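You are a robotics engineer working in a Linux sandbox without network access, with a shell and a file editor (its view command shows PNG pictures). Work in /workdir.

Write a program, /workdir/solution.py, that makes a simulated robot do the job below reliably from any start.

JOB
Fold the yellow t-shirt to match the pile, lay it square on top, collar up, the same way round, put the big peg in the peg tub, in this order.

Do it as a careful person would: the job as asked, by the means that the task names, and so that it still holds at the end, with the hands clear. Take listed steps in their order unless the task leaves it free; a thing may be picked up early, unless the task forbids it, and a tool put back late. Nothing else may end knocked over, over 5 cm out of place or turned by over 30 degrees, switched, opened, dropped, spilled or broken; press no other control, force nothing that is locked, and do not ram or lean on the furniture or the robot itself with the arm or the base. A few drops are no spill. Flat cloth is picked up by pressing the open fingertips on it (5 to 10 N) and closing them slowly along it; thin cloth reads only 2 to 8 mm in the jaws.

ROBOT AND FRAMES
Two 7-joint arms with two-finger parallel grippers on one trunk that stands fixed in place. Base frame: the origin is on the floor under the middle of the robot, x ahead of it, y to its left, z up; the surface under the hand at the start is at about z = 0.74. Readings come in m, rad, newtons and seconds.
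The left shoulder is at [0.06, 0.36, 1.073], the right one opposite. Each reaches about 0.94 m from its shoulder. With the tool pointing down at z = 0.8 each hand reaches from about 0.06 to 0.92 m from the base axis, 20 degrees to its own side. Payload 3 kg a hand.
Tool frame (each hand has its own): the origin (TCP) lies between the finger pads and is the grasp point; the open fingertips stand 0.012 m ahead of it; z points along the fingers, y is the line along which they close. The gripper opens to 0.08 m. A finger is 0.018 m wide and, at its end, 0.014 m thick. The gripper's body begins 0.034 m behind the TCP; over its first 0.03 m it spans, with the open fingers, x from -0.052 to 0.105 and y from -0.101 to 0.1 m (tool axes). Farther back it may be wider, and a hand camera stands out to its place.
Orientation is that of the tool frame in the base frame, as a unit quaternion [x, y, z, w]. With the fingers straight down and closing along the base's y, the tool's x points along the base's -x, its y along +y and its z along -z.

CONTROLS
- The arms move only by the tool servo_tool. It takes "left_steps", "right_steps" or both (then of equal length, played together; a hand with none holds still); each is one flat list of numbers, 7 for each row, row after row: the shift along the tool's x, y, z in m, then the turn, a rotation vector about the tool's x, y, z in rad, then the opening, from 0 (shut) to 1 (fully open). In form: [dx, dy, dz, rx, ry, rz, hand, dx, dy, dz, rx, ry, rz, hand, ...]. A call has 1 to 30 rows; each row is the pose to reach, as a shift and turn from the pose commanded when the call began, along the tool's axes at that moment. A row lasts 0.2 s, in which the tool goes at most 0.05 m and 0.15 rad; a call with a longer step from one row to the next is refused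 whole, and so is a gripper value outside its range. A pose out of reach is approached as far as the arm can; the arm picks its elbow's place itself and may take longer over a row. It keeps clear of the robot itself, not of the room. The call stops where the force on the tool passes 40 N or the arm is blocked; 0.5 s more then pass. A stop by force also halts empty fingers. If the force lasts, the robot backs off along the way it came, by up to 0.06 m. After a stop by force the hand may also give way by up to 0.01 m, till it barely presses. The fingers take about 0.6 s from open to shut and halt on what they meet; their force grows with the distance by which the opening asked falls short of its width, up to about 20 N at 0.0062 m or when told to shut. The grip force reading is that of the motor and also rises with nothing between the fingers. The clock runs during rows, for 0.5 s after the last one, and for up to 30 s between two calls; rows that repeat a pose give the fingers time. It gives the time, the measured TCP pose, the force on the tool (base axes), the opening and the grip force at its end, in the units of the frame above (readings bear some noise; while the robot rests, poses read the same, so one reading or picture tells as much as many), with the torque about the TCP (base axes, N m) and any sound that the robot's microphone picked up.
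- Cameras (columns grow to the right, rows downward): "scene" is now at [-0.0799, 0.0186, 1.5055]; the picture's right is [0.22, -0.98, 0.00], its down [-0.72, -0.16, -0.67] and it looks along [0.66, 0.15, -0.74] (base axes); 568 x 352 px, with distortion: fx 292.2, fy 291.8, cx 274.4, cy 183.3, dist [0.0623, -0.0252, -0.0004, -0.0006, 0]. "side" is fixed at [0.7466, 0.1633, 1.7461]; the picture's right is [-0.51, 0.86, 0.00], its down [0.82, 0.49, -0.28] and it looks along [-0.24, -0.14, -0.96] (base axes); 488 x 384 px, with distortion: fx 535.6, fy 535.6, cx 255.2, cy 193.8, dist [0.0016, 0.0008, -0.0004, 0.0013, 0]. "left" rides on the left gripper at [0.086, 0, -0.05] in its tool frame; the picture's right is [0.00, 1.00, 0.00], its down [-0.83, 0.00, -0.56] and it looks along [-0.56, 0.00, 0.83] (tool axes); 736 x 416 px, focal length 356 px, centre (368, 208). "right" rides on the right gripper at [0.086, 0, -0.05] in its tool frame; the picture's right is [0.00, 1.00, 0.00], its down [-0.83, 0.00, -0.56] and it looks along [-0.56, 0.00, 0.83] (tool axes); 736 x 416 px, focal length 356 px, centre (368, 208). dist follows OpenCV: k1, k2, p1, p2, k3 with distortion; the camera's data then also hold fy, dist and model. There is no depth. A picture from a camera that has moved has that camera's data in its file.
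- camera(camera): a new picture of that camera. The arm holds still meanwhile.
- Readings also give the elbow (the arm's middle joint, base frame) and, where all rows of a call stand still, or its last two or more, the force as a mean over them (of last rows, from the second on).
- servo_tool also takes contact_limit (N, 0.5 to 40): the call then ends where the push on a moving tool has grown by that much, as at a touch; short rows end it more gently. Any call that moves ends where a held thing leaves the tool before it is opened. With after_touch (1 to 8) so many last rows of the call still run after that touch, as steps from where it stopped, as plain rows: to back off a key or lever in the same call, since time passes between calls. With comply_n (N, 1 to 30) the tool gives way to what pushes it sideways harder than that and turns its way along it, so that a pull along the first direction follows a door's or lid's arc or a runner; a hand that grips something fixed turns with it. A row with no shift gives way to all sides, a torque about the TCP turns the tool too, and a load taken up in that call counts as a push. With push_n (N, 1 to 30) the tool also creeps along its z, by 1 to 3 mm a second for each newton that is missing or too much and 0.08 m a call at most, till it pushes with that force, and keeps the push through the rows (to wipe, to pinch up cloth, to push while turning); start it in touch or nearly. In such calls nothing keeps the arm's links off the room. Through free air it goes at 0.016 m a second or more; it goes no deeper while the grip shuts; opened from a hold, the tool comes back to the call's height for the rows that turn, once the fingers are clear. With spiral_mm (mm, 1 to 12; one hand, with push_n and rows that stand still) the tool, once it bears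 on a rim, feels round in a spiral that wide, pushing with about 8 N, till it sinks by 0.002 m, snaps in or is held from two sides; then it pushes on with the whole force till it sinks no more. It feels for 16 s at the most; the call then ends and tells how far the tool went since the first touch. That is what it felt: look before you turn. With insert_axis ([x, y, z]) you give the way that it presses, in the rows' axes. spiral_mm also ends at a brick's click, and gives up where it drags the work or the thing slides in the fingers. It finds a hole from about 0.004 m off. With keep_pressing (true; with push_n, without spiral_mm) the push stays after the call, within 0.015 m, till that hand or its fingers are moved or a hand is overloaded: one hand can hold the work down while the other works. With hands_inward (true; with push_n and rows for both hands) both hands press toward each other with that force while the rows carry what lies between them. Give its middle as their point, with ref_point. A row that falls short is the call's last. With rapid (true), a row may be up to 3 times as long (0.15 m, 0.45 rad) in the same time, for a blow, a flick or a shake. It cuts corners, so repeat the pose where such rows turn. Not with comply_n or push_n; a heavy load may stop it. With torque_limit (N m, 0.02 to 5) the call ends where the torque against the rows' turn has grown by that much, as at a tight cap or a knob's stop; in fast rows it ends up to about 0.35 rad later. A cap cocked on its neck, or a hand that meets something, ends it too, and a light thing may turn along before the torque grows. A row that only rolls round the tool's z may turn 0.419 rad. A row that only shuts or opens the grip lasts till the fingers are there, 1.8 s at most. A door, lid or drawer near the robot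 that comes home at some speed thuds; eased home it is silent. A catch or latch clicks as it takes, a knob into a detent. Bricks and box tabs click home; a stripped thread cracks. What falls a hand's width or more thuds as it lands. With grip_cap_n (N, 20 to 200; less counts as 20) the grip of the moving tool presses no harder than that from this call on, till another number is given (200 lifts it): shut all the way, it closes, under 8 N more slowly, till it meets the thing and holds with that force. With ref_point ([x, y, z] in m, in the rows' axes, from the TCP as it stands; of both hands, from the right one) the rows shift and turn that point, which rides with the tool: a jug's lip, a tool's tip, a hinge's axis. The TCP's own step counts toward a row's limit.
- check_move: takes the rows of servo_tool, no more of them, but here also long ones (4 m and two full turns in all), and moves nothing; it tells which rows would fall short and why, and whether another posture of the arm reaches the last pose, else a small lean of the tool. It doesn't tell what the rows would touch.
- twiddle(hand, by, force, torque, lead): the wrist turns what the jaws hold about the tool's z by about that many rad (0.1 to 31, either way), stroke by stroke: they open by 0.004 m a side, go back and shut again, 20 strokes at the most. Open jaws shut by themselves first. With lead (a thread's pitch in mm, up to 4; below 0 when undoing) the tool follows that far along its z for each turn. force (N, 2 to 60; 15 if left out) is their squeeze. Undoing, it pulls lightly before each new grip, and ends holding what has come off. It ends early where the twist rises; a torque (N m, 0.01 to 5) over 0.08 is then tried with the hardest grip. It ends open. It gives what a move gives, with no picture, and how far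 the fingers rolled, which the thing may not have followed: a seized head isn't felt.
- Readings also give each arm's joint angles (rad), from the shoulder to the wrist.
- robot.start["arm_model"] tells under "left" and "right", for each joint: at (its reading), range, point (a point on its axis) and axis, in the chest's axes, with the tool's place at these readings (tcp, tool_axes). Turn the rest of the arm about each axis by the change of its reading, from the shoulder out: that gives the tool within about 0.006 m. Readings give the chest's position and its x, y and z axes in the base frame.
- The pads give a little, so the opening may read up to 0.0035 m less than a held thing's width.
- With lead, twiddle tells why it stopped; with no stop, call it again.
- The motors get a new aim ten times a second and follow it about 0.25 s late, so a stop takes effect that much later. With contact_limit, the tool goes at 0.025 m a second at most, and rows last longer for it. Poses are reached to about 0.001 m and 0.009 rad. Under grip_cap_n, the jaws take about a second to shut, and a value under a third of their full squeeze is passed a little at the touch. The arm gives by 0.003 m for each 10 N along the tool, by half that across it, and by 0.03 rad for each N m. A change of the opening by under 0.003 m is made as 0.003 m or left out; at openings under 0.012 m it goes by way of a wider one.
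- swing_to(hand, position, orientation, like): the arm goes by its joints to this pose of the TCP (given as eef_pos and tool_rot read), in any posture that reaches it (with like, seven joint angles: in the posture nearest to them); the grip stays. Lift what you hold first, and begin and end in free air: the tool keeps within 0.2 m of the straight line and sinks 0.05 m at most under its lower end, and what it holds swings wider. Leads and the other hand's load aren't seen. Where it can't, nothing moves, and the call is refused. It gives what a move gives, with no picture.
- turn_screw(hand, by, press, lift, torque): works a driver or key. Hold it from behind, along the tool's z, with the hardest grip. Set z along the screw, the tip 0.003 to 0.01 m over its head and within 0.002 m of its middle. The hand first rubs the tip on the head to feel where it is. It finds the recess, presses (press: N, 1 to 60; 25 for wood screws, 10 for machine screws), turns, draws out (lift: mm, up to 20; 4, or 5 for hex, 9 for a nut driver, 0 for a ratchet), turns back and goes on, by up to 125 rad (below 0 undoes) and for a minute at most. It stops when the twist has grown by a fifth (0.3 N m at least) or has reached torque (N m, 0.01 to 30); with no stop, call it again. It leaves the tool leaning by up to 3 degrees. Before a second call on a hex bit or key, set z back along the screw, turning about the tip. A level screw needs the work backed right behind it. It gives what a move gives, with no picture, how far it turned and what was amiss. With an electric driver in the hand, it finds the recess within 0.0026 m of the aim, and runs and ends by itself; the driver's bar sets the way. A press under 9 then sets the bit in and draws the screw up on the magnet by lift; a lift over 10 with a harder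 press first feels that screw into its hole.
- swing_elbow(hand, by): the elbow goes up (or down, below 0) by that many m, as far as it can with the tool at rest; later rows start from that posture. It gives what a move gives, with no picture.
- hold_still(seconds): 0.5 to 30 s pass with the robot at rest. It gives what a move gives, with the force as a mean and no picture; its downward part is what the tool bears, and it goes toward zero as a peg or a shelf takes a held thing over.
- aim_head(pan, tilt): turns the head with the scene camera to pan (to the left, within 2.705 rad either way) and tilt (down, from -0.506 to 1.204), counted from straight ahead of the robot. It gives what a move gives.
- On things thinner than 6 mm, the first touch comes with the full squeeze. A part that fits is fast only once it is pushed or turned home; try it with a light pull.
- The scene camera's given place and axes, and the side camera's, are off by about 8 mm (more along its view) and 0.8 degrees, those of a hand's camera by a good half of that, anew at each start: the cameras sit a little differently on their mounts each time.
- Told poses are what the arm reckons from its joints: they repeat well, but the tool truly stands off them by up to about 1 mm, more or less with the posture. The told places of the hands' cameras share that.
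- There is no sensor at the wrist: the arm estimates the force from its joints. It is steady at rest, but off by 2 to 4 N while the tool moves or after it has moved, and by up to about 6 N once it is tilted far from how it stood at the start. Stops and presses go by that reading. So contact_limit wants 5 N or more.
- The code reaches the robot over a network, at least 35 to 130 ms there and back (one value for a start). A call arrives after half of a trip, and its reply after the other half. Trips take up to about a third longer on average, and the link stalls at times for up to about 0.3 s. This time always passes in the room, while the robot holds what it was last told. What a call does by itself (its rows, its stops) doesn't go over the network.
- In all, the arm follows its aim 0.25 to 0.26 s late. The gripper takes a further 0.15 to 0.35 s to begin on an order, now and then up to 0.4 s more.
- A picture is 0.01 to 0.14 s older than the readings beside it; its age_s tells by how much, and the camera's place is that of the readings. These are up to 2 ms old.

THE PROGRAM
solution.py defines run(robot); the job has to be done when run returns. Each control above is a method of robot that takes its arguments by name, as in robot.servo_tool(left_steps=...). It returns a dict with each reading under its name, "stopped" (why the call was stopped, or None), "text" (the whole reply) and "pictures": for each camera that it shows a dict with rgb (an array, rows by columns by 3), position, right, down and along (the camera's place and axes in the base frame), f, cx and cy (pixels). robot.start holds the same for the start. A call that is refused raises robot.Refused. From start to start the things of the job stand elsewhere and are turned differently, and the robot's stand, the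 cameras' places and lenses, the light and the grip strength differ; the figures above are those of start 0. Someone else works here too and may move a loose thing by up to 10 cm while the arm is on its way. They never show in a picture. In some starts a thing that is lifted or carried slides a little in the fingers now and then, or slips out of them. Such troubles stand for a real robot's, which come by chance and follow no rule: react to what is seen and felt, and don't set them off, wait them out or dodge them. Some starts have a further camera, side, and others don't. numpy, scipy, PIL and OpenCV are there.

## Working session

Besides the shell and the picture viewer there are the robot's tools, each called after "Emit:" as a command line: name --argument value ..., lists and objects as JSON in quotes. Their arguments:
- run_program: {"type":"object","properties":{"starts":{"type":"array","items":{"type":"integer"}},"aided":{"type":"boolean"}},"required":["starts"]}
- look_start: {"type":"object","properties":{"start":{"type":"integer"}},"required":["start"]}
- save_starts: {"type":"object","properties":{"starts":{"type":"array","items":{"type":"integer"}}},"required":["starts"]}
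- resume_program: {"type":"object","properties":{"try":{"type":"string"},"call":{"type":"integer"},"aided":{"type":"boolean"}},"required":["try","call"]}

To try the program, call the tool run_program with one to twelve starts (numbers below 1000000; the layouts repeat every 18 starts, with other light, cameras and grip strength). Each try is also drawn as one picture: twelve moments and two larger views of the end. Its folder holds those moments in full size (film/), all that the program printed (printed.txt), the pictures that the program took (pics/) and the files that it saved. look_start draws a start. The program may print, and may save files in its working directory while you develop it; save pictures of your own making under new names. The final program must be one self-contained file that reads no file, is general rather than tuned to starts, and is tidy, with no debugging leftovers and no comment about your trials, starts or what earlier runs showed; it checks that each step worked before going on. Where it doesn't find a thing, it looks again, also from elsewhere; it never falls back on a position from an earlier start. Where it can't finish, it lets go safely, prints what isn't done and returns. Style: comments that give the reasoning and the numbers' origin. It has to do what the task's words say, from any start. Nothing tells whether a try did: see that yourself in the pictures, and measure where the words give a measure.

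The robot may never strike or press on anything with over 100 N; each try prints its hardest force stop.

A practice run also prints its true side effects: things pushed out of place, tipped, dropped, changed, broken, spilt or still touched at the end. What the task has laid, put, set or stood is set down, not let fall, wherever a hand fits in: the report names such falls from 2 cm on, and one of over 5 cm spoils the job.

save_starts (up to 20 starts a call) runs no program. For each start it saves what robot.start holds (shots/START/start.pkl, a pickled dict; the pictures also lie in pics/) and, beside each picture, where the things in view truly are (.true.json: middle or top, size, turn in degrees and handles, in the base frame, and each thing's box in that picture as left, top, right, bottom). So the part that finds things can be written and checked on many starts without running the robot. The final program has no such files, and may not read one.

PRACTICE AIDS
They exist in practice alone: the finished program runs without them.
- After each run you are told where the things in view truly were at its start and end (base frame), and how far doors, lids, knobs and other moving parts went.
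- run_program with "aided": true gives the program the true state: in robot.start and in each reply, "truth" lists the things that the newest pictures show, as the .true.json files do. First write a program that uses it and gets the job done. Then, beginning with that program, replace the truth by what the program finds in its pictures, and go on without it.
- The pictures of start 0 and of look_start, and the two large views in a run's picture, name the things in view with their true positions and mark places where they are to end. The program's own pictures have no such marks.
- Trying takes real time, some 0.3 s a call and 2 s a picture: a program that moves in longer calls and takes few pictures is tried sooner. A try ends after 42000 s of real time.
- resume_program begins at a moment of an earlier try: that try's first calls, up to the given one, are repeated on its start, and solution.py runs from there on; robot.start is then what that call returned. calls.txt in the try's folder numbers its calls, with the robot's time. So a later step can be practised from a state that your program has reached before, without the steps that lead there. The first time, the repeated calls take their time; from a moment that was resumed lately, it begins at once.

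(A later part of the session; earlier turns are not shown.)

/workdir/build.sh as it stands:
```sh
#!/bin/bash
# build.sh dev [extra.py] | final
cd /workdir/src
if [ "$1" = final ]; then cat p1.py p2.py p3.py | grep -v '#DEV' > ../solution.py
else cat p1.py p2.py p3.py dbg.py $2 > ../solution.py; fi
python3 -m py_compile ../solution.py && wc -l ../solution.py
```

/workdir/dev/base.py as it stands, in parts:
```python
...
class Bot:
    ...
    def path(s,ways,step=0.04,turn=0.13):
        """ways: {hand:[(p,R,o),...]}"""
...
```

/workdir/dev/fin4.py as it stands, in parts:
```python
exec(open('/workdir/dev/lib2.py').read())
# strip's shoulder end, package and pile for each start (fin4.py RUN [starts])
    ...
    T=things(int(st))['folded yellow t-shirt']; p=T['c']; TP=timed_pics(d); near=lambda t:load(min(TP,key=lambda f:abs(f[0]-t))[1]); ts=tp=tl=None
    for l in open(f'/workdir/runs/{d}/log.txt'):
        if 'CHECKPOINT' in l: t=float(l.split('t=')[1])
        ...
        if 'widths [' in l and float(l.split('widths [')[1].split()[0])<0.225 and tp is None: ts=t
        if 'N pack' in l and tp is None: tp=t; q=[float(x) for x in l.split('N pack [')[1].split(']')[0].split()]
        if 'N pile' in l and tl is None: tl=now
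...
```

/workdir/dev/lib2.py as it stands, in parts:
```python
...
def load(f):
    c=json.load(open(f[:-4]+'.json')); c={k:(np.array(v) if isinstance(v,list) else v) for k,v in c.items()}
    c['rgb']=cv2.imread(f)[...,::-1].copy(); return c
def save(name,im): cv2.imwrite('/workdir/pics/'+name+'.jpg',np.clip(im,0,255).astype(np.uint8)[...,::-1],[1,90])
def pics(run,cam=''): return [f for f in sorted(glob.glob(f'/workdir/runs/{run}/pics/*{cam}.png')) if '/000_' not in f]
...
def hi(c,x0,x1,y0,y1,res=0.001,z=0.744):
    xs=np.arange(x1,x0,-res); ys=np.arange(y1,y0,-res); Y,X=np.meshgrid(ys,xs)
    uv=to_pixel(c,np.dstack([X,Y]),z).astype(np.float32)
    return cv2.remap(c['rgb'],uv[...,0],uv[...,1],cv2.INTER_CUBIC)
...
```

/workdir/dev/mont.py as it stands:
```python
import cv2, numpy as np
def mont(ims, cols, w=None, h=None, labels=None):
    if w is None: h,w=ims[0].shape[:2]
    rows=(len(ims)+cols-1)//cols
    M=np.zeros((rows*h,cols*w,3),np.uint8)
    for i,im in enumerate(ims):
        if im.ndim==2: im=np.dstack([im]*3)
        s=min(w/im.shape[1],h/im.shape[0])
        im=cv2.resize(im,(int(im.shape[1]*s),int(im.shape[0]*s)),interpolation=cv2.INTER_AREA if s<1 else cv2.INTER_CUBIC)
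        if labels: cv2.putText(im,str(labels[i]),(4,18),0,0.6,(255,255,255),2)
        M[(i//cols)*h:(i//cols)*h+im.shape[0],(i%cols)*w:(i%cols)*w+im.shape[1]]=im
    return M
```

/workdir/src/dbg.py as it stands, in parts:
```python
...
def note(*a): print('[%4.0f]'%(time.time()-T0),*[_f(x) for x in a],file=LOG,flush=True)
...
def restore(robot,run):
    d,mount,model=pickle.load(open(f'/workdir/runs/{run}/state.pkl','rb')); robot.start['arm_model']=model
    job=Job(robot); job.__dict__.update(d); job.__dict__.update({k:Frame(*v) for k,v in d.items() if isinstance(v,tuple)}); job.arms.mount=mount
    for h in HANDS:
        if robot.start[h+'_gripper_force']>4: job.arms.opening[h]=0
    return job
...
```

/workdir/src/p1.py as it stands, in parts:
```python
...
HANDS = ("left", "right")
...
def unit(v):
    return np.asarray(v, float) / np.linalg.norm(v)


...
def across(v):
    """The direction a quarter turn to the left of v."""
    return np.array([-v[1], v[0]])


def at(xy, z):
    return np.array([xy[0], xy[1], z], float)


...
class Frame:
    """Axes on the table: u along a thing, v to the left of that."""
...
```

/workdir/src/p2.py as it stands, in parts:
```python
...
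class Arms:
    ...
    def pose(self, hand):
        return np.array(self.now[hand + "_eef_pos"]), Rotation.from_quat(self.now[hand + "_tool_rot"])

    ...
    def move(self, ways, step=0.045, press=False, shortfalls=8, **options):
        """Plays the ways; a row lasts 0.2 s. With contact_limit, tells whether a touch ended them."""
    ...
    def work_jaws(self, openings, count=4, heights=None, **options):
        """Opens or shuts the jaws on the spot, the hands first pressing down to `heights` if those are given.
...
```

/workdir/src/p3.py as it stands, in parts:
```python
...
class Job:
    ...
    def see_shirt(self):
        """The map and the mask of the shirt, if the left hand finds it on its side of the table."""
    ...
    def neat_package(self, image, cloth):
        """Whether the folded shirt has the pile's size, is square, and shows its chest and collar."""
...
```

View /workdir/pics/a.jpg

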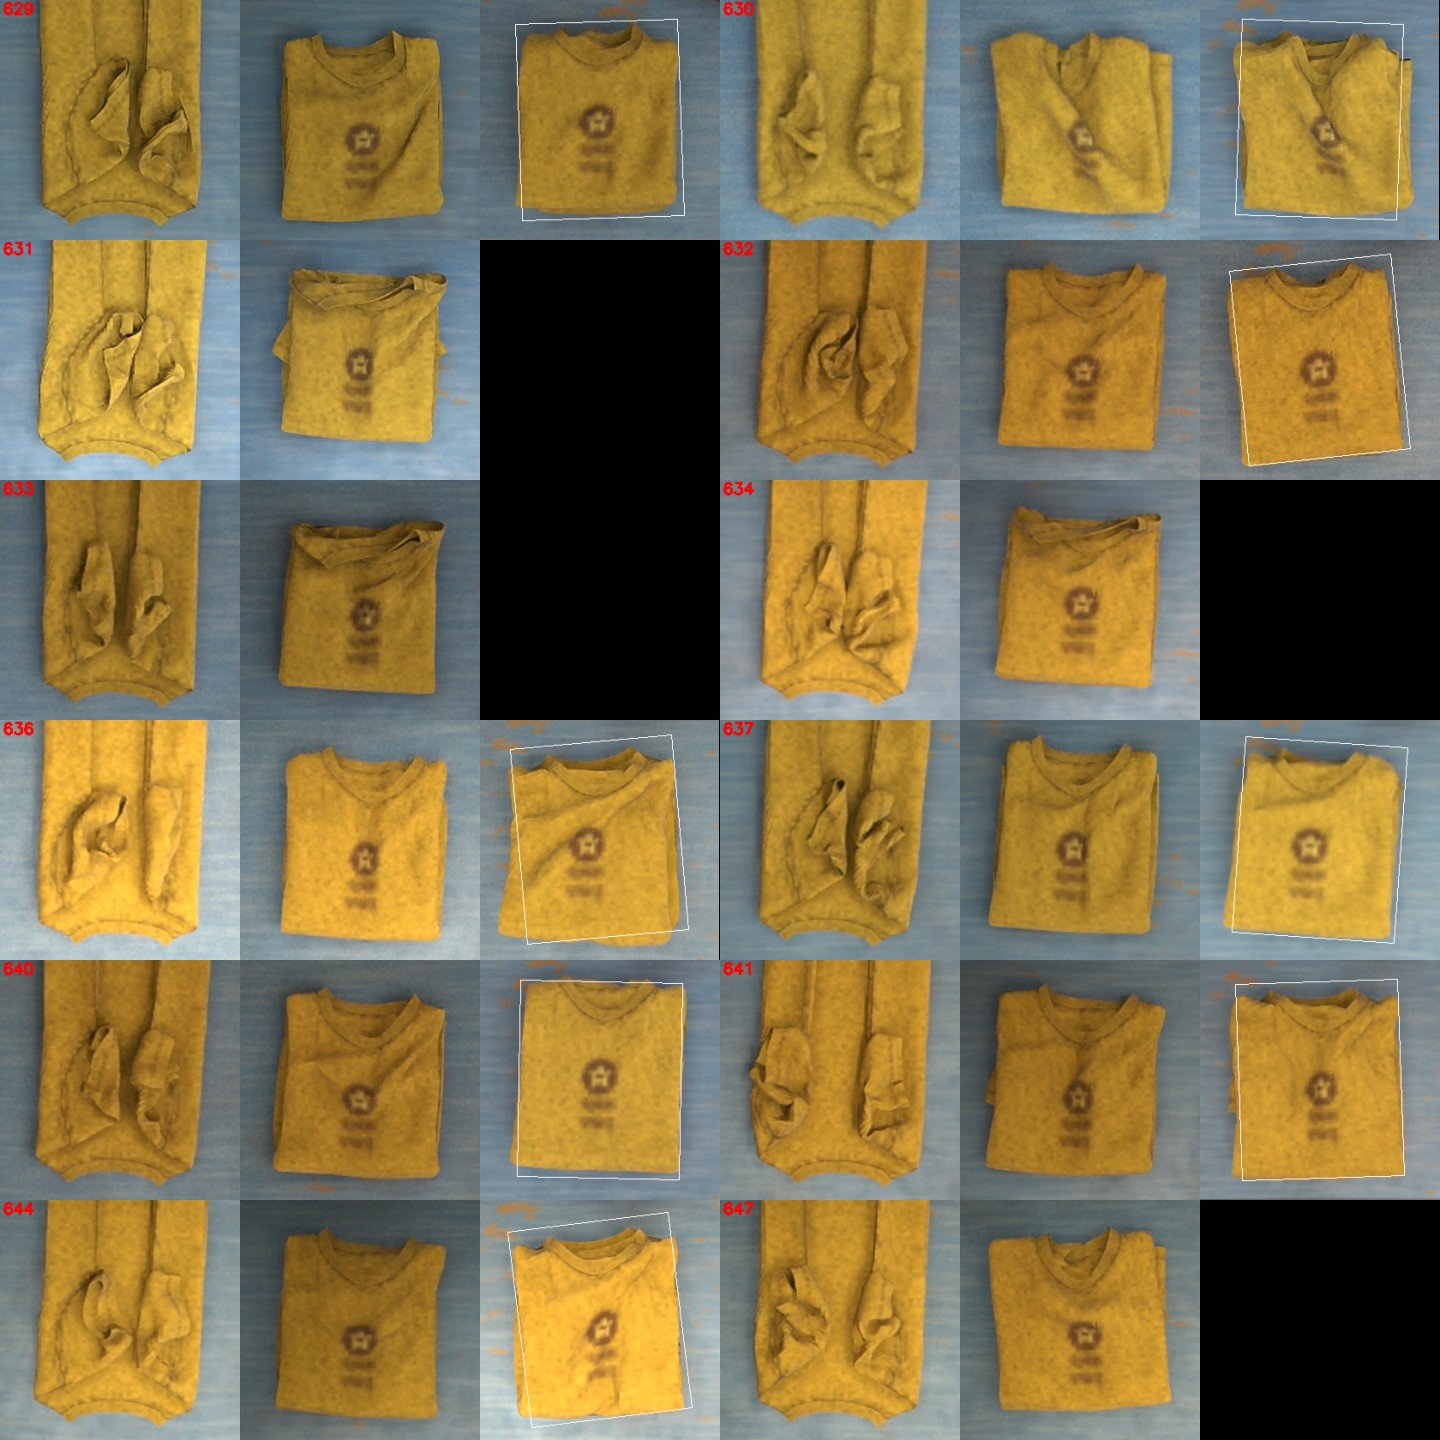

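```bash
cd /workdir; cat > dev/acr.py <<'E'
import glob,re,sys
for d in sorted(glob.glob('/workdir/runs/0*_start*')):
    r=int(d.split('/')[-1][:3])
    if r<int(sys.argv[1]): continue
    try: S=open(d+'/log.txt').read().split('CHECKPOINT')[1:]
    except: continue
    for step,nxt in zip(S,S[1:]):
        if 'N hem' not in step or 'N pack' not in nxt: continue
        p=re.search(r'N pack \[.*?\] \S+ (\S+) (\S+) \S+ print \[(\S+)',nxt); w=re.search(r'widths \[\S+ \S+ (\S+)\]',step)
        if not p: continue
        R=re.findall(r'move t=(\S+) l \[(.*?)\] F\[(.*?)\] o(\S+) g(\S+) .*?r \[(.*?)\] F\[(.*?)\] o(\S+) g(\S+)',step.split('\n[')[0]+step)
        f=lambda s:[float(x) for x in s.split()]
        k=next(i for i,x in enumerate(R) if f(x[1])[2]>0.85 and float(x[3])<20); L=float(p.group(1)); e=L/2-float(p.group(3))
        a,b,c=R[2],R[k-1],R[k+1]
        print(d.split('/')[-1].replace('_start',' '),'FLIP' if e<0.114 else '    ','L%.3f w%s'%(L,w.group(1)[1:5]),'n',k,'x%.3f dx%.3f sp%.3f'%(f(b[1])[0],f(b[1])[0]-f(b[5])[0],f(b[1])[1]-f(b[5])[1]),'F',int(f(a[2])[2]),int(f(a[6])[2]),'gap',b[3],b[7],'end',c[3],c[7],'x%.3f Fz'%f(c[1])[0],int(f(c[2])[2]),int(f(c[6])[2]),'rel t %.1f'%(float(R[k+2][0])-float(c[0])),'top %.1f'%(float(c[0])-float(R[k][0])))
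E
python3 dev/acr.py 37
```

```text
037 595      L0.216 w.180 n 4 x0.392 dx0.004 sp0.142 F 11 5 gap 2.1 2.3 end 2.1 2.5 x0.720 Fz 1 0 rel t 1.6 top 2.8
037 599      L0.220 w.185 n 4 x0.415 dx0.011 sp0.142 F 9 8 gap 2.1 4.2 end 2.1 4.2 x0.715 Fz 1 3 rel t 1.8 top 3.3
037 602      L0.220 w.176 n 4 x0.382 dx0.004 sp0.137 F 10 8 gap 2.0 2.3 end 2.0 2.3 x0.716 Fz 0 0 rel t 1.8 top 2.6
037 603      L0.208 w.183 n 6 x0.386 dx0.006 sp0.146 F 9 8 gap 2.2 2.5 end 2.2 2.5 x0.716 Fz 1 2 rel t 1.9 top 2.7
037 605      L0.222 w.160 n 4 x0.385 dx0.014 sp0.135 F 13 9 gap 2.4 5.1 end 2.4 5.1 x0.723 Fz -1 2 rel t 1.8 top 2.5
037 607      L0.210 w.184 n 6 x0.396 dx0.001 sp0.141 F 7 7 gap 2.2 2.5 end 2.2 2.5 x0.711 Fz 0 0 rel t 1.8 top 2.7
037 608      L0.221 w.175 n 6 x0.378 dx-0.004 sp0.137 F 10 6 gap 2.0 2.4 end 2.0 2.4 x0.713 Fz 0 2 rel t 1.8 top 2.9
037 611      L0.221 w.182 n 6 x0.410 dx0.004 sp0.142 F 10 8 gap 2.2 2.2 end 2.2 2.2 x0.717 Fz 0 2 rel t 1.8 top 2.8
038 612      L0.210 w.185 n 6 x0.391 dx0.007 sp0.146 F 12 6 gap 2.1 2.4 end 2.1 2.4 x0.716 Fz -1 1 rel t 1.8 top 2.5
038 612 FLIP L0.197 w.204 n 6 x0.399 dx0.011 sp0.164 F 9 5 gap 2.4 4.6 end 2.4 4.6 x0.713 Fz -2 3 rel t 1.7 top 2.4
038 618      L0.221 w.178 n 6 x0.388 dx0.010 sp0.138 F 9 11 gap 2.3 2.3 end 2.3 2.3 x0.726 Fz 1 3 rel t 2.6 top 2.7
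038 618      L0.218 w.203 n 9 x0.403 dx0.012 sp0.161 F 10 10 gap 3.2 4.9 end 3.2 4.9 x0.701 Fz 0 0 rel t 2.0 top 2.5
038 620      L0.223 w.181 n 4 x0.393 dx-0.004 sp0.143 F 12 10 gap 1.9 2.5 end 1.9 2.5 x0.711 Fz 3 2 rel t 1.8 top 2.5
038 622      L0.218 w.197 n 4 x0.390 dx0.008 sp0.154 F 16 6 gap 2.1 2.4 end 2.2 2.4 x0.714 Fz 1 0 rel t 1.8 top 2.7
038 622      L0.222 w.206 n 6 x0.396 dx0.014 sp0.158 F 9 8 gap 2.2 1.9 end 2.2 1.9 x0.720 Fz -2 0 rel t 1.8 top 2.7
038 624      L0.220 w.188 n 4 x0.383 dx0.003 sp0.145 F 10 4 gap 1.8 3.5 end 1.8 3.5 x0.717 Fz 2 -1 rel t 2.5 top 3.4
039 612      L0.219 w.164 n 5 x0.385 dx0.012 sp0.136 F 9 7 gap 2.1 3.8 end 2.1 3.8 x0.724 Fz 0 2 rel t 1.7 top 2.6
039 613      L0.218 w.181 n 7 x0.377 dx0.000 sp0.140 F 10 7 gap 2.2 2.7 end 2.2 3.1 x0.708 Fz 0 0 rel t 1.8 top 2.6
039 614      L0.219 w.186 n 4 x0.384 dx0.005 sp0.146 F 10 7 gap 1.9 2.2 end 1.9 2.2 x0.715 Fz 2 1 rel t 1.8 top 2.9
039 615      L0.219 w.170 n 4 x0.384 dx0.009 sp0.137 F 14 7 gap 2.2 2.2 end 2.2 2.2 x0.715 Fz 3 0 rel t 1.6 top 2.7
039 617      L0.222 w.167 n 4 x0.409 dx0.011 sp0.137 F 9 9 gap 2.2 3.8 end 2.2 3.8 x0.718 Fz 1 2 rel t 1.8 top 3.0
039 619      L0.216 w.169 n 4 x0.389 dx0.002 sp0.138 F 11 7 gap 2.3 2.3 end 2.3 2.3 x0.712 Fz 3 1 rel t 1.8 top 2.9
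039 621      L0.210 w.188 n 5 x0.388 dx0.008 sp0.148 F 11 6 gap 2.2 2.2 end 2.2 2.2 x0.714 Fz 0 1 rel t 1.8 top 2.9
039 623      L0.224 w.166 n 4 x0.381 dx0.008 sp0.137 F 11 6 gap 2.4 3.2 end 2.4 3.5 x0.718 Fz 2 2 rel t 1.9 top 3.3
039 625      L0.217 w.184 n 4 x0.390 dx0.005 sp0.143 F 12 6 gap 2.1 2.2 end 2.2 2.2 x0.712 Fz 1 1 rel t 1.8 top 2.7
039 627      L0.210 w.184 n 7 x0.397 dx0.005 sp0.146 F 7 9 gap 2.6 2.3 end 2.6 2.6 x0.718 Fz -2 0 rel t 1.7 top 2.8
046 629      L0.219 w.182 n 4 x0.414 dx0.000 sp0.143 F 12 8 gap 2.0 4.9 end 2.3 5.2 x0.710 Fz 2 2 rel t 1.8 top 2.5
046 630      L0.212 w.190 n 4 x0.385 dx0.001 sp0.150 F 16 8 gap 2.0 2.4 end 2.4 2.4 x0.710 Fz 2 -2 rel t 1.8 top 2.9
046 631 FLIP L0.197 w.183 n 4 x0.388 dx0.009 sp0.146 F 11 5 gap 2.2 2.2 end 2.2 2.2 x0.719 Fz 0 3 rel t 1.7 top 2.7
046 632      L0.214 w.184 n 4 x0.380 dx0.008 sp0.146 F 8 5 gap 2.1 2.3 end 2.1 2.3 x0.713 Fz -1 0 rel t 1.6 top 2.8
046 633 FLIP L0.202 w.175 n 5 x0.390 dx0.004 sp0.137 F 11 7 gap 1.7 2.5 end 1.7 2.5 x0.717 Fz 3 3 rel t 1.8 top 2.5
046 634 FLIP L0.199 w.174 n 4 x0.387 dx0.010 sp0.137 F 11 4 gap 2.2 2.6 end 2.2 2.6 x0.720 Fz 0 0 rel t 1.8 top 2.7
046 636      L0.219 w.185 n 5 x0.387 dx0.007 sp0.146 F 10 8 gap 2.2 2.2 end 2.2 2.2 x0.718 Fz 1 1 rel t 1.8 top 2.7
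046 637      L0.221 w.178 n 4 x0.386 dx0.010 sp0.136 F 11 8 gap 2.3 2.3 end 2.5 2.3 x0.718 Fz 1 0 rel t 2.4 top 2.7
046 640      L0.215 w.186 n 4 x0.385 dx0.010 sp0.147 F 16 9 gap 2.2 2.4 end 2.2 2.4 x0.717 Fz 2 2 rel t 1.9 top 2.9
046 641      L0.218 w.199 n 4 x0.395 dx0.010 sp0.156 F 9 8 gap 2.0 2.4 end 2.0 2.4 x0.712 Fz 0 2 rel t 2.0 top 2.7
046 644      L0.215 w.190 n 7 x0.391 dx0.007 sp0.149 F 10 7 gap 2.5 2.5 end 2.9 2.5 x0.717 Fz 2 2 rel t 1.9 top 2.7
046 647      L0.209 w.192 n 9 x0.422 dx0.011 sp0.150 F 9 8 gap 2.6 2.6 end 2.6 2.6 x0.702 Fz 0 1 rel t 2.0 top 2.7
```

```bash
cd /workdir; cat > dev/stk.py <<'E'
import glob,re,sys
for d in sorted(glob.glob('/workdir/runs/0*_start*')):
    r=int(d.split('/')[-1][:3])
    if r<int(sys.argv[1]): continue
    try: S=open(d+'/log.txt').read().split('CHECKPOINT')[1:]
    except: continue
    for step in S:
        if 'N grip' not in step or 'N pile' not in step: continue
        p=re.search(r'N pile (\S+) (\S+) (\S+) (\S+) print (\S+) (\S+)',step); g=re.search(r'N grip \[(\S+) (\S+)\] \[(\S+) (\S+)\] (\S+)',step)
        R=re.findall(r'move t=(\S+) l \[(.*?)\] F\[(.*?)\] o(\S+) g(\S+) .*?r \[(.*?)\] F\[(.*?)\] o(\S+) g(\S+)',step.split('N grip')[1])
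        f=lambda s:[float(x) for x in s.split()]; mm=lambda G:' '.join('%3.0f'%(1000*float(x)) for x in G)
        k=next(i for i,x in enumerate(R) if f(x[1])[2]>0.9 and float(x[3])<20); a,b,c=R[2],R[k-1],R[k+2]
        T=re.search(r'TRUTH (.*)',step.split('N grip')[1]); N=[float(x) for x in re.findall(r'-?\d*\.\d+',T.group(1))] if T else [0]*6
        print(d.split('/')[-1].replace('_start',' '),'pile',mm(p.groups()),'| hem',mm(g.groups()),'| n',k,'F',int(f(a[2])[2]),int(f(a[6])[2]),'gap',b[3],b[7],'end',c[3],c[7],'hemz %.0f %.0f'%(1000*(N[2]-f(R[k][1])[2]),1000*(N[5]-f(R[k][1])[2])))
E
python3 dev/stk.py 39; grep -n "N hem" -A4 runs/046_start631/log.txt | grep -v TRUTH | cut -c1-120; for s in 631 633 634; do t=$(grep "N hem" -A3 runs/046_start$s/log.txt | grep move | head -1 | sed 's/.*t=\([0-9.]*\).*/\1/'); echo $s $(grep " $t s" runs/046_start$s/calls.txt); done
```

```text
039 612 pile  -4  -2  -1  -4  22  -8 | hem -23 -35  61 -70 -47 | n 7 F 13 13 gap 11.5 9.5 end 10.1 9.1 hemz -9 1
039 613 pile  -2   6  -2   9  19  -5 | hem -24 -18  64 -70 -39 | n 4 F 13 11 gap 8.3 7.5 end 7.8 7.1 hemz -5 -12
039 614 pile  -0   0   7   4  20  -8 | hem -25 -20  68 -66 -41 | n 5 F 13 15 gap 6.6 10.9 end 6.2 10.4 hemz -5 -11
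039 615 pile  -2   6   2  -2  20  -4 | hem -23 -18  62 -61 -38 | n 7 F 16 13 gap 7.7 9.6 end 6.4 7.7 hemz -8 -12
039 617 pile  -4  -2   0  -1  14  -8 | hem -26 -31  63 -64 -46 | n 4 F 12 14 gap 10.1 10.2 end 9.1 10.1 hemz -10 -9
039 619 pile  -3  10   3   2  23  -6 | hem -12 -24  46 -80 -36 | n 7 F 21 15 gap 8.2 6.1 end 8.0 5.9 hemz 6 0
039 621 pile  -3   6   7  16  17   8 | hem  -8 -15  65 -85 -30 | n 5 F 18 9 gap 8.5 5.5 end 8.0 5.5 hemz 3 0
039 623 pile   2   4  -2   7  18   9 | hem -28 -30  65 -69 -47 | n 5 F 17 14 gap 10.0 7.8 end 8.6 7.0 hemz -14 -4
039 625 pile  -4   4   6  12  18   5 | hem -12 -15  66 -68 -32 | n 5 F 17 13 gap 7.3 6.6 end 6.7 6.0 hemz -1 -6
039 627 pile  -4  -4  -0   8  13  -3 | hem -12 -10  62 -72 -30 | n 4 F 15 11 gap 6.9 6.6 end 5.3 5.9 hemz -4 -6
046 629 pile  -4   6   4   2  26  -3 | hem -23 -25  68 -68 -42 | n 5 F 18 13 gap 10.4 11.0 end 9.9 10.7 hemz -9 -12
046 630 pile  -1  -4  13  18   7  -5 | hem -20 -22  71 -83 -39 | n 5 F 23 10 gap 8.5 8.2 end 7.5 7.1 hemz -6 -5
046 632 pile  -2   4   0   4  19  -5 | hem -18 -16  63 -69 -35 | n 5 F 15 12 gap 7.5 9.9 end 7.3 9.4 hemz -3 -7
046 636 pile  10  -4  -1  35  25  11 | hem -19 -20  64 -65 -37 | n 5 F 17 16 gap 9.2 6.3 end 8.1 5.9 hemz -6 -182
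046 637 pile  -2  -3  -3  10  18   6 | hem -26 -25  72 -65 -43 | n 5 F 16 14 gap 9.2 10.1 end 8.3 9.4 hemz -7 -9
046 640 pile  -2   8   6  14  26  -2 | hem -20 -22  70 -73 -39 | n 5 F 17 16 gap 7.9 7.2 end 7.4 6.7 hemz -6 0
046 641 pile   3  -4   5  10  14 -10 | hem -20 -17  64 -67 -36 | n 5 F 18 12 gap 6.2 7.6 end 6.0 6.4 hemz -2 -14
046 644 pile   1  -6   2  19  17  -2 | hem -19 -19  67 -67 -37 | n 5 F 18 13 gap 9.0 7.9 end 7.9 6.5 hemz -9 -18
132:[1657] N hem -0.0000 0.0001 [0.0084 0.0093]
133-[1690]   move t=233.8 l [0.719 0.162 0.77 ] F[0 1 0] o2.2 g16 q[0.1 0.9 0.2 0. ]| r [0.711 0.01  0.769] F[-2  1  3] 
134-[1718]   move t=235.5 l [0.719 0.162 0.77 ] F[ 0  1 -1] o24.1 g0 q[0.1 0.9 0.2 0. ]| r [0.712 0.01  0.769] F[-2  1  
135-[1734]   move t=236.7 l [0.731 0.162 0.815] F[ 0  0 -2] o24.4 g0 q[0.1 0.8 0.2 0. ]| r [0.724 0.009 0.813] F[0 0 0] 
136-[1750]   move t=238.1 l [0.731 0.161 0.9  ] F[0 2 0] o79.9 g0 q[0.  0.7 0.3 0.1]| r [0.724 0.009 0.901] F[ 1  1 -1] 
631 113 233.8 s servo_tool
633 99 202.7 s servo_tool
634 119 247.5 s servo_tool
```

```bash
cd /workdir; cat > src/x_rel.py <<'E'

def run(robot):
    job=restore(robot,f'046_start{START}'); arms=job.arms
    for h in HANDS: arms.opening[h]=0
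    l,r=arms.pose('left')[0],arms.pose('right')[0]; along=-across(unit((l-r)[:2]))
    job.folding=Frame((l+r)[:2]/2,along); job.doubled=True; job.on_top=False
    V=open('/workdir/variant.txt').read()
    exec(V)
    note('NEAT',job.neat_package(*job.see_shirt()))
E
cat > variant.txt <<'E'
arms.work_jaws(dict.fromkeys(HANDS, 0.024), count=3)
arms.move({h: [(arms.pose(h)[0] + at(du * along, dz),) for du, dz in ((0.012, 0.002), (0.024, 0.003), (0.034, 0.008), (0.038, 0.045))] for h in HANDS})
E
./build.sh dev x_rel.py
```

```text
1445 ../solution.py
```

Emit:
resume_program --try "046_start631" --call 113 --aided true

```text
start 631: the program ran to its end; ended at 245 s after 6 calls; force stops 0; side effects: none; picture: runs/047_start631/film.png
truly, at the start (base frame, m): yellow t-shirt middle [0.578, 0.22, 0.762], its own corners (two of the hem, then the upper outer ends) [[0.542, 0.178, 0.743], [0.579, 0.227, 0.742], [0.634, 0.178, 0.741], [0.49, 0.306, 0.741]], the middle of its top edge [0.605, 0.271, 0.742], 22% lying open; big peg middle [0.707, -0.155, 0.748], turned -16.0 degrees; peg tub top [0.68, -0.37, 0.744], turned -90.0 degrees; folded yellow t-shirt middle [0.459, -0.298, 0.771], turned -87.0 degrees; folded yellow t-shirt middle [0.46, -0.305, 0.75], turned -89.0 degrees; peg tub middle [0.68, -0.37, 0.765], turned -90.0 degrees
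truly, at the end (base frame, m): yellow t-shirt middle [0.632, 0.091, 0.753], its own corners (two of the hem, then the upper outer ends) [[0.719, 0.125, 0.749], [0.717, 0.061, 0.76], [0.642, -0.004, 0.747], [0.641, 0.195, 0.755]], the middle of its top edge [0.74, 0.079, 0.75], 27% lying open; big peg middle [0.707, -0.155, 0.748], turned -16.0 degrees; peg tub top [0.68, -0.37, 0.744], turned -90.0 degrees; folded yellow t-shirt middle [0.459, -0.298, 0.771], turned -87.0 degrees; folded yellow t-shirt middle [0.46, -0.305, 0.75], turned -89.0 degrees; peg tub middle [0.68, -0.37, 0.765], turned -90.0 degrees
```

Emit:
resume_program --try "046_start633" --call 99 --aided true

```text
start 633: the program ran to its end; ended at 214 s after 6 calls; force stops 0; side effects: none; picture: runs/048_start633/film.png
truly, at the start (base frame, m): yellow t-shirt middle [0.387, 0.136, 0.762], its own corners (two of the hem, then the upper outer ends) [[0.332, 0.128, 0.743], [0.392, 0.14, 0.742], [0.4, 0.067, 0.741], [0.379, 0.259, 0.742]], the middle of its top edge [0.441, 0.156, 0.742], 22% lying open; big peg middle [0.76, -0.246, 0.748], turned -3.0 degrees; peg tub top [0.58, -0.47, 0.744], turned -90.0 degrees; folded yellow t-shirt middle [0.364, -0.337, 0.771], turned -88.0 degrees; folded yellow t-shirt middle [0.364, -0.345, 0.75], turned -91.0 degrees; peg tub middle [0.58, -0.47, 0.765], turned -90.0 degrees
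truly, at the end (base frame, m): yellow t-shirt middle [0.632, 0.098, 0.755], its own corners (two of the hem, then the upper outer ends) [[0.725, 0.127, 0.755], [0.715, 0.069, 0.749], [0.655, 0.044, 0.749], [0.616, 0.165, 0.749]], the middle of its top edge [0.706, 0.085, 0.781], 24% lying open; big peg middle [0.76, -0.246, 0.748], turned -3.0 degrees; peg tub top [0.58, -0.47, 0.744], turned -90.0 degrees; folded yellow t-shirt middle [0.364, -0.337, 0.771], turned -88.0 degrees; folded yellow t-shirt middle [0.364, -0.345, 0.75], turned -91.0 degrees; peg tub middle [0.58, -0.47, 0.765], turned -90.0 degrees
```

Emit:
resume_program --try "046_start634" --call 119 --aided true

```text
start 634: the program ran to its end; ended at 259 s after 6 calls; force stops 0; side effects: none; picture: runs/049_start634/film.png
truly, at the start (base frame, m): yellow t-shirt middle [0.474, 0.211, 0.762], its own corners (two of the hem, then the upper outer ends) [[0.423, 0.189, 0.743], [0.479, 0.216, 0.742], [0.505, 0.147, 0.741], [0.435, 0.327, 0.742]], the middle of its top edge [0.522, 0.244, 0.742], 22% lying open; big peg middle [0.657, -0.204, 0.748], turned 100.0 degrees; peg tub top [0.68, -0.42, 0.744], turned -90.0 degrees; folded yellow t-shirt middle [0.46, -0.277, 0.771], turned -85.0 degrees; folded yellow t-shirt middle [0.462, -0.282, 0.75], turned -87.0 degrees; peg tub middle [0.68, -0.42, 0.765], turned -90.0 degrees
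truly, at the end (base frame, m): yellow t-shirt middle [0.64, 0.105, 0.753], its own corners (two of the hem, then the upper outer ends) [[0.732, 0.138, 0.749], [0.72, 0.072, 0.748], [0.653, 0.066, 0.748], [0.652, 0.169, 0.748]], the middle of its top edge [0.749, 0.087, 0.742], 28% lying open; big peg middle [0.691, -0.19, 0.748], turned 93.0 degrees; peg tub top [0.68, -0.42, 0.744], turned -90.0 degrees; folded yellow t-shirt middle [0.46, -0.277, 0.771], turned -85.0 degrees; folded yellow t-shirt middle [0.462, -0.282, 0.75], turned -87.0 degrees; peg tub middle [0.68, -0.42, 0.765], turned -90.0 degrees
```

```bash
cd /workdir; cat > dev/rel.py <<'E'
exec(open('/workdir/dev/lib2.py').read())
ims=[]
for d in sorted(glob.glob('/workdir/runs/0*_start*')):
    d=os.path.basename(d)
    if int(d[:3])<int(sys.argv[1]): continue
    T=open(f'/workdir/runs/{d}/log.txt').read(); l=[x for x in T.split('\n') if 'N pack' in x][-1]; print(d,l[7:170],T.split('NEAT')[-1][:6].strip())
    q=[float(x) for x in l.split('N pack [')[1].split(']')[0].split()]
    im=hi(load(pics(d,'left')[-1]),q[0]-.14,q[0]+.14,q[1]-.14,q[1]+.14,0.001,0.756).copy(); cv2.putText(im,d,(3,16),0,0.5,(255,0,0),2); ims.append(im)
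save('a',mont(ims,min(len(ims),5),280,280))
E
python3 dev/rel.py 47
```

```text
047_start631 N pack [0.6381 0.0919] -3.3665 0.2150 0.2000 0.8719 print [-0.0192 -0.0015] collar [-0.1112 0.0030 0.0034] False
048_start633 N pack [0.6384 0.1003] -3.0128 0.2098 0.1833 0.9000 print [-0.0154 -0.0069] collar [-0.1017 0.0010 0.0036] True
049_start634 N pack [0.6504 0.1065] -6.5819 0.2185 0.1853 0.9402 print [-0.0129 -0.0051] collar [-0.1116 0.0070 0.0011] True
```

View /workdir/pics/a.jpg

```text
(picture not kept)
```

```bash
cd /workdir; cat > variant.txt <<'E'
arms.work_jaws(dict.fromkeys(HANDS, 0.024), count=3)
arms.move({h: [(arms.pose(h)[0] + at(du * along, dz),) for du, dz in ((0.012, 0.001), (0.024, 0.0), (0.036, 0.0), (0.046, 0.002), (0.048, 0.006), (0.048, 0.045))] for h in HANDS})
E
sed -i 's/^    V=open/    V=open/' src/x_rel.py; ./build.sh dev x_rel.py
```

```text
1445 ../solution.py
```

Emit:
resume_program --try "046_start633" --call 99 --aided true

```text
start 633: the program ran to its end; ended at 216 s after 6 calls; force stops 0; side effects: none; picture: runs/050_start633/film.png
truly, at the start (base frame, m): yellow t-shirt middle [0.387, 0.136, 0.762], its own corners (two of the hem, then the upper outer ends) [[0.332, 0.128, 0.743], [0.392, 0.14, 0.742], [0.4, 0.067, 0.741], [0.379, 0.259, 0.742]], the middle of its top edge [0.441, 0.156, 0.742], 22% lying open; big peg middle [0.76, -0.246, 0.748], turned -3.0 degrees; peg tub top [0.58, -0.47, 0.744], turned -90.0 degrees; folded yellow t-shirt middle [0.364, -0.337, 0.771], turned -88.0 degrees; folded yellow t-shirt middle [0.364, -0.345, 0.75], turned -91.0 degrees; peg tub middle [0.58, -0.47, 0.765], turned -90.0 degrees
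truly, at the end (base frame, m): yellow t-shirt middle [0.638, 0.1, 0.754], its own corners (two of the hem, then the upper outer ends) [[0.732, 0.124, 0.753], [0.717, 0.067, 0.749], [0.657, 0.045, 0.749], [0.625, 0.169, 0.749]], the middle of its top edge [0.742, 0.085, 0.743], 26% lying open; big peg middle [0.76, -0.246, 0.748], turned -3.0 degrees; peg tub top [0.58, -0.47, 0.744], turned -90.0 degrees; folded yellow t-shirt middle [0.364, -0.337, 0.771], turned -88.0 degrees; folded yellow t-shirt middle [0.364, -0.345, 0.75], turned -91.0 degrees; peg tub middle [0.58, -0.47, 0.765], turned -90.0 degrees
```

Emit:
resume_program --try "046_start634" --call 119 --aided true

```text
start 634: the program ran to its end; ended at 261 s after 6 calls; force stops 0; side effects: none; picture: runs/051_start634/film.png
truly, at the start (base frame, m): yellow t-shirt middle [0.474, 0.211, 0.762], its own corners (two of the hem, then the upper outer ends) [[0.423, 0.189, 0.743], [0.479, 0.216, 0.742], [0.505, 0.147, 0.741], [0.435, 0.327, 0.742]], the middle of its top edge [0.522, 0.244, 0.742], 22% lying open; big peg middle [0.657, -0.204, 0.748], turned 100.0 degrees; peg tub top [0.68, -0.42, 0.744], turned -90.0 degrees; folded yellow t-shirt middle [0.46, -0.277, 0.771], turned -85.0 degrees; folded yellow t-shirt middle [0.462, -0.282, 0.75], turned -87.0 degrees; peg tub middle [0.68, -0.42, 0.765], turned -90.0 degrees
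truly, at the end (base frame, m): yellow t-shirt middle [0.654, 0.109, 0.753], its own corners (two of the hem, then the upper outer ends) [[0.747, 0.136, 0.749], [0.731, 0.072, 0.748], [0.666, 0.069, 0.748], [0.669, 0.172, 0.749]], the middle of its top edge [0.764, 0.084, 0.742], 28% lying open; big peg middle [0.691, -0.19, 0.748], turned 93.0 degrees; peg tub top [0.68, -0.42, 0.744], turned -90.0 degrees; folded yellow t-shirt middle [0.46, -0.277, 0.771], turned -85.0 degrees; folded yellow t-shirt middle [0.462, -0.282, 0.75], turned -87.0 degrees; peg tub middle [0.68, -0.42, 0.765], turned -90.0 degrees
```

```bash
cd /workdir; python3 dev/rel.py 50; d=$(ls -d runs/*_start633 | tail -1); grep move $d/log.txt | sed 's/q\[[^]]*\]|//g' | head -3 | cut -c1-200
```

```text
050_start633 N pack [0.6486 0.0993] -8.1300 0.2181 0.1844 0.9088 print [-0.0202 -0.0029] collar [-0.1067 -0.0070 0.0020] True
051_start634 N pack [0.6652 0.1093] -9.9262 0.2215 0.1857 0.9316 print [-0.0131 -0.0054] collar [-0.1118 0.0090 0.0014] True
[  64]   move t=204.4 l [0.717 0.165 0.771] F[0 1 2] o23.8 g0  r [0.713 0.022 0.77 ] F[0 0 2] o24.3 g0  
[ 104]   move t=207.0 l [0.765 0.163 0.813] F[1 1 2] o23.8 g0  r [0.762 0.02  0.812] F[0 0 1] o24.5 g0  
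[ 113]   move t=209.6 l [0.765 0.163 0.901] F[ 1  0 -2] o79.6 g0  r [0.762 0.019 0.9  ] F[ 0 -2  0] o80.0 g0  
```

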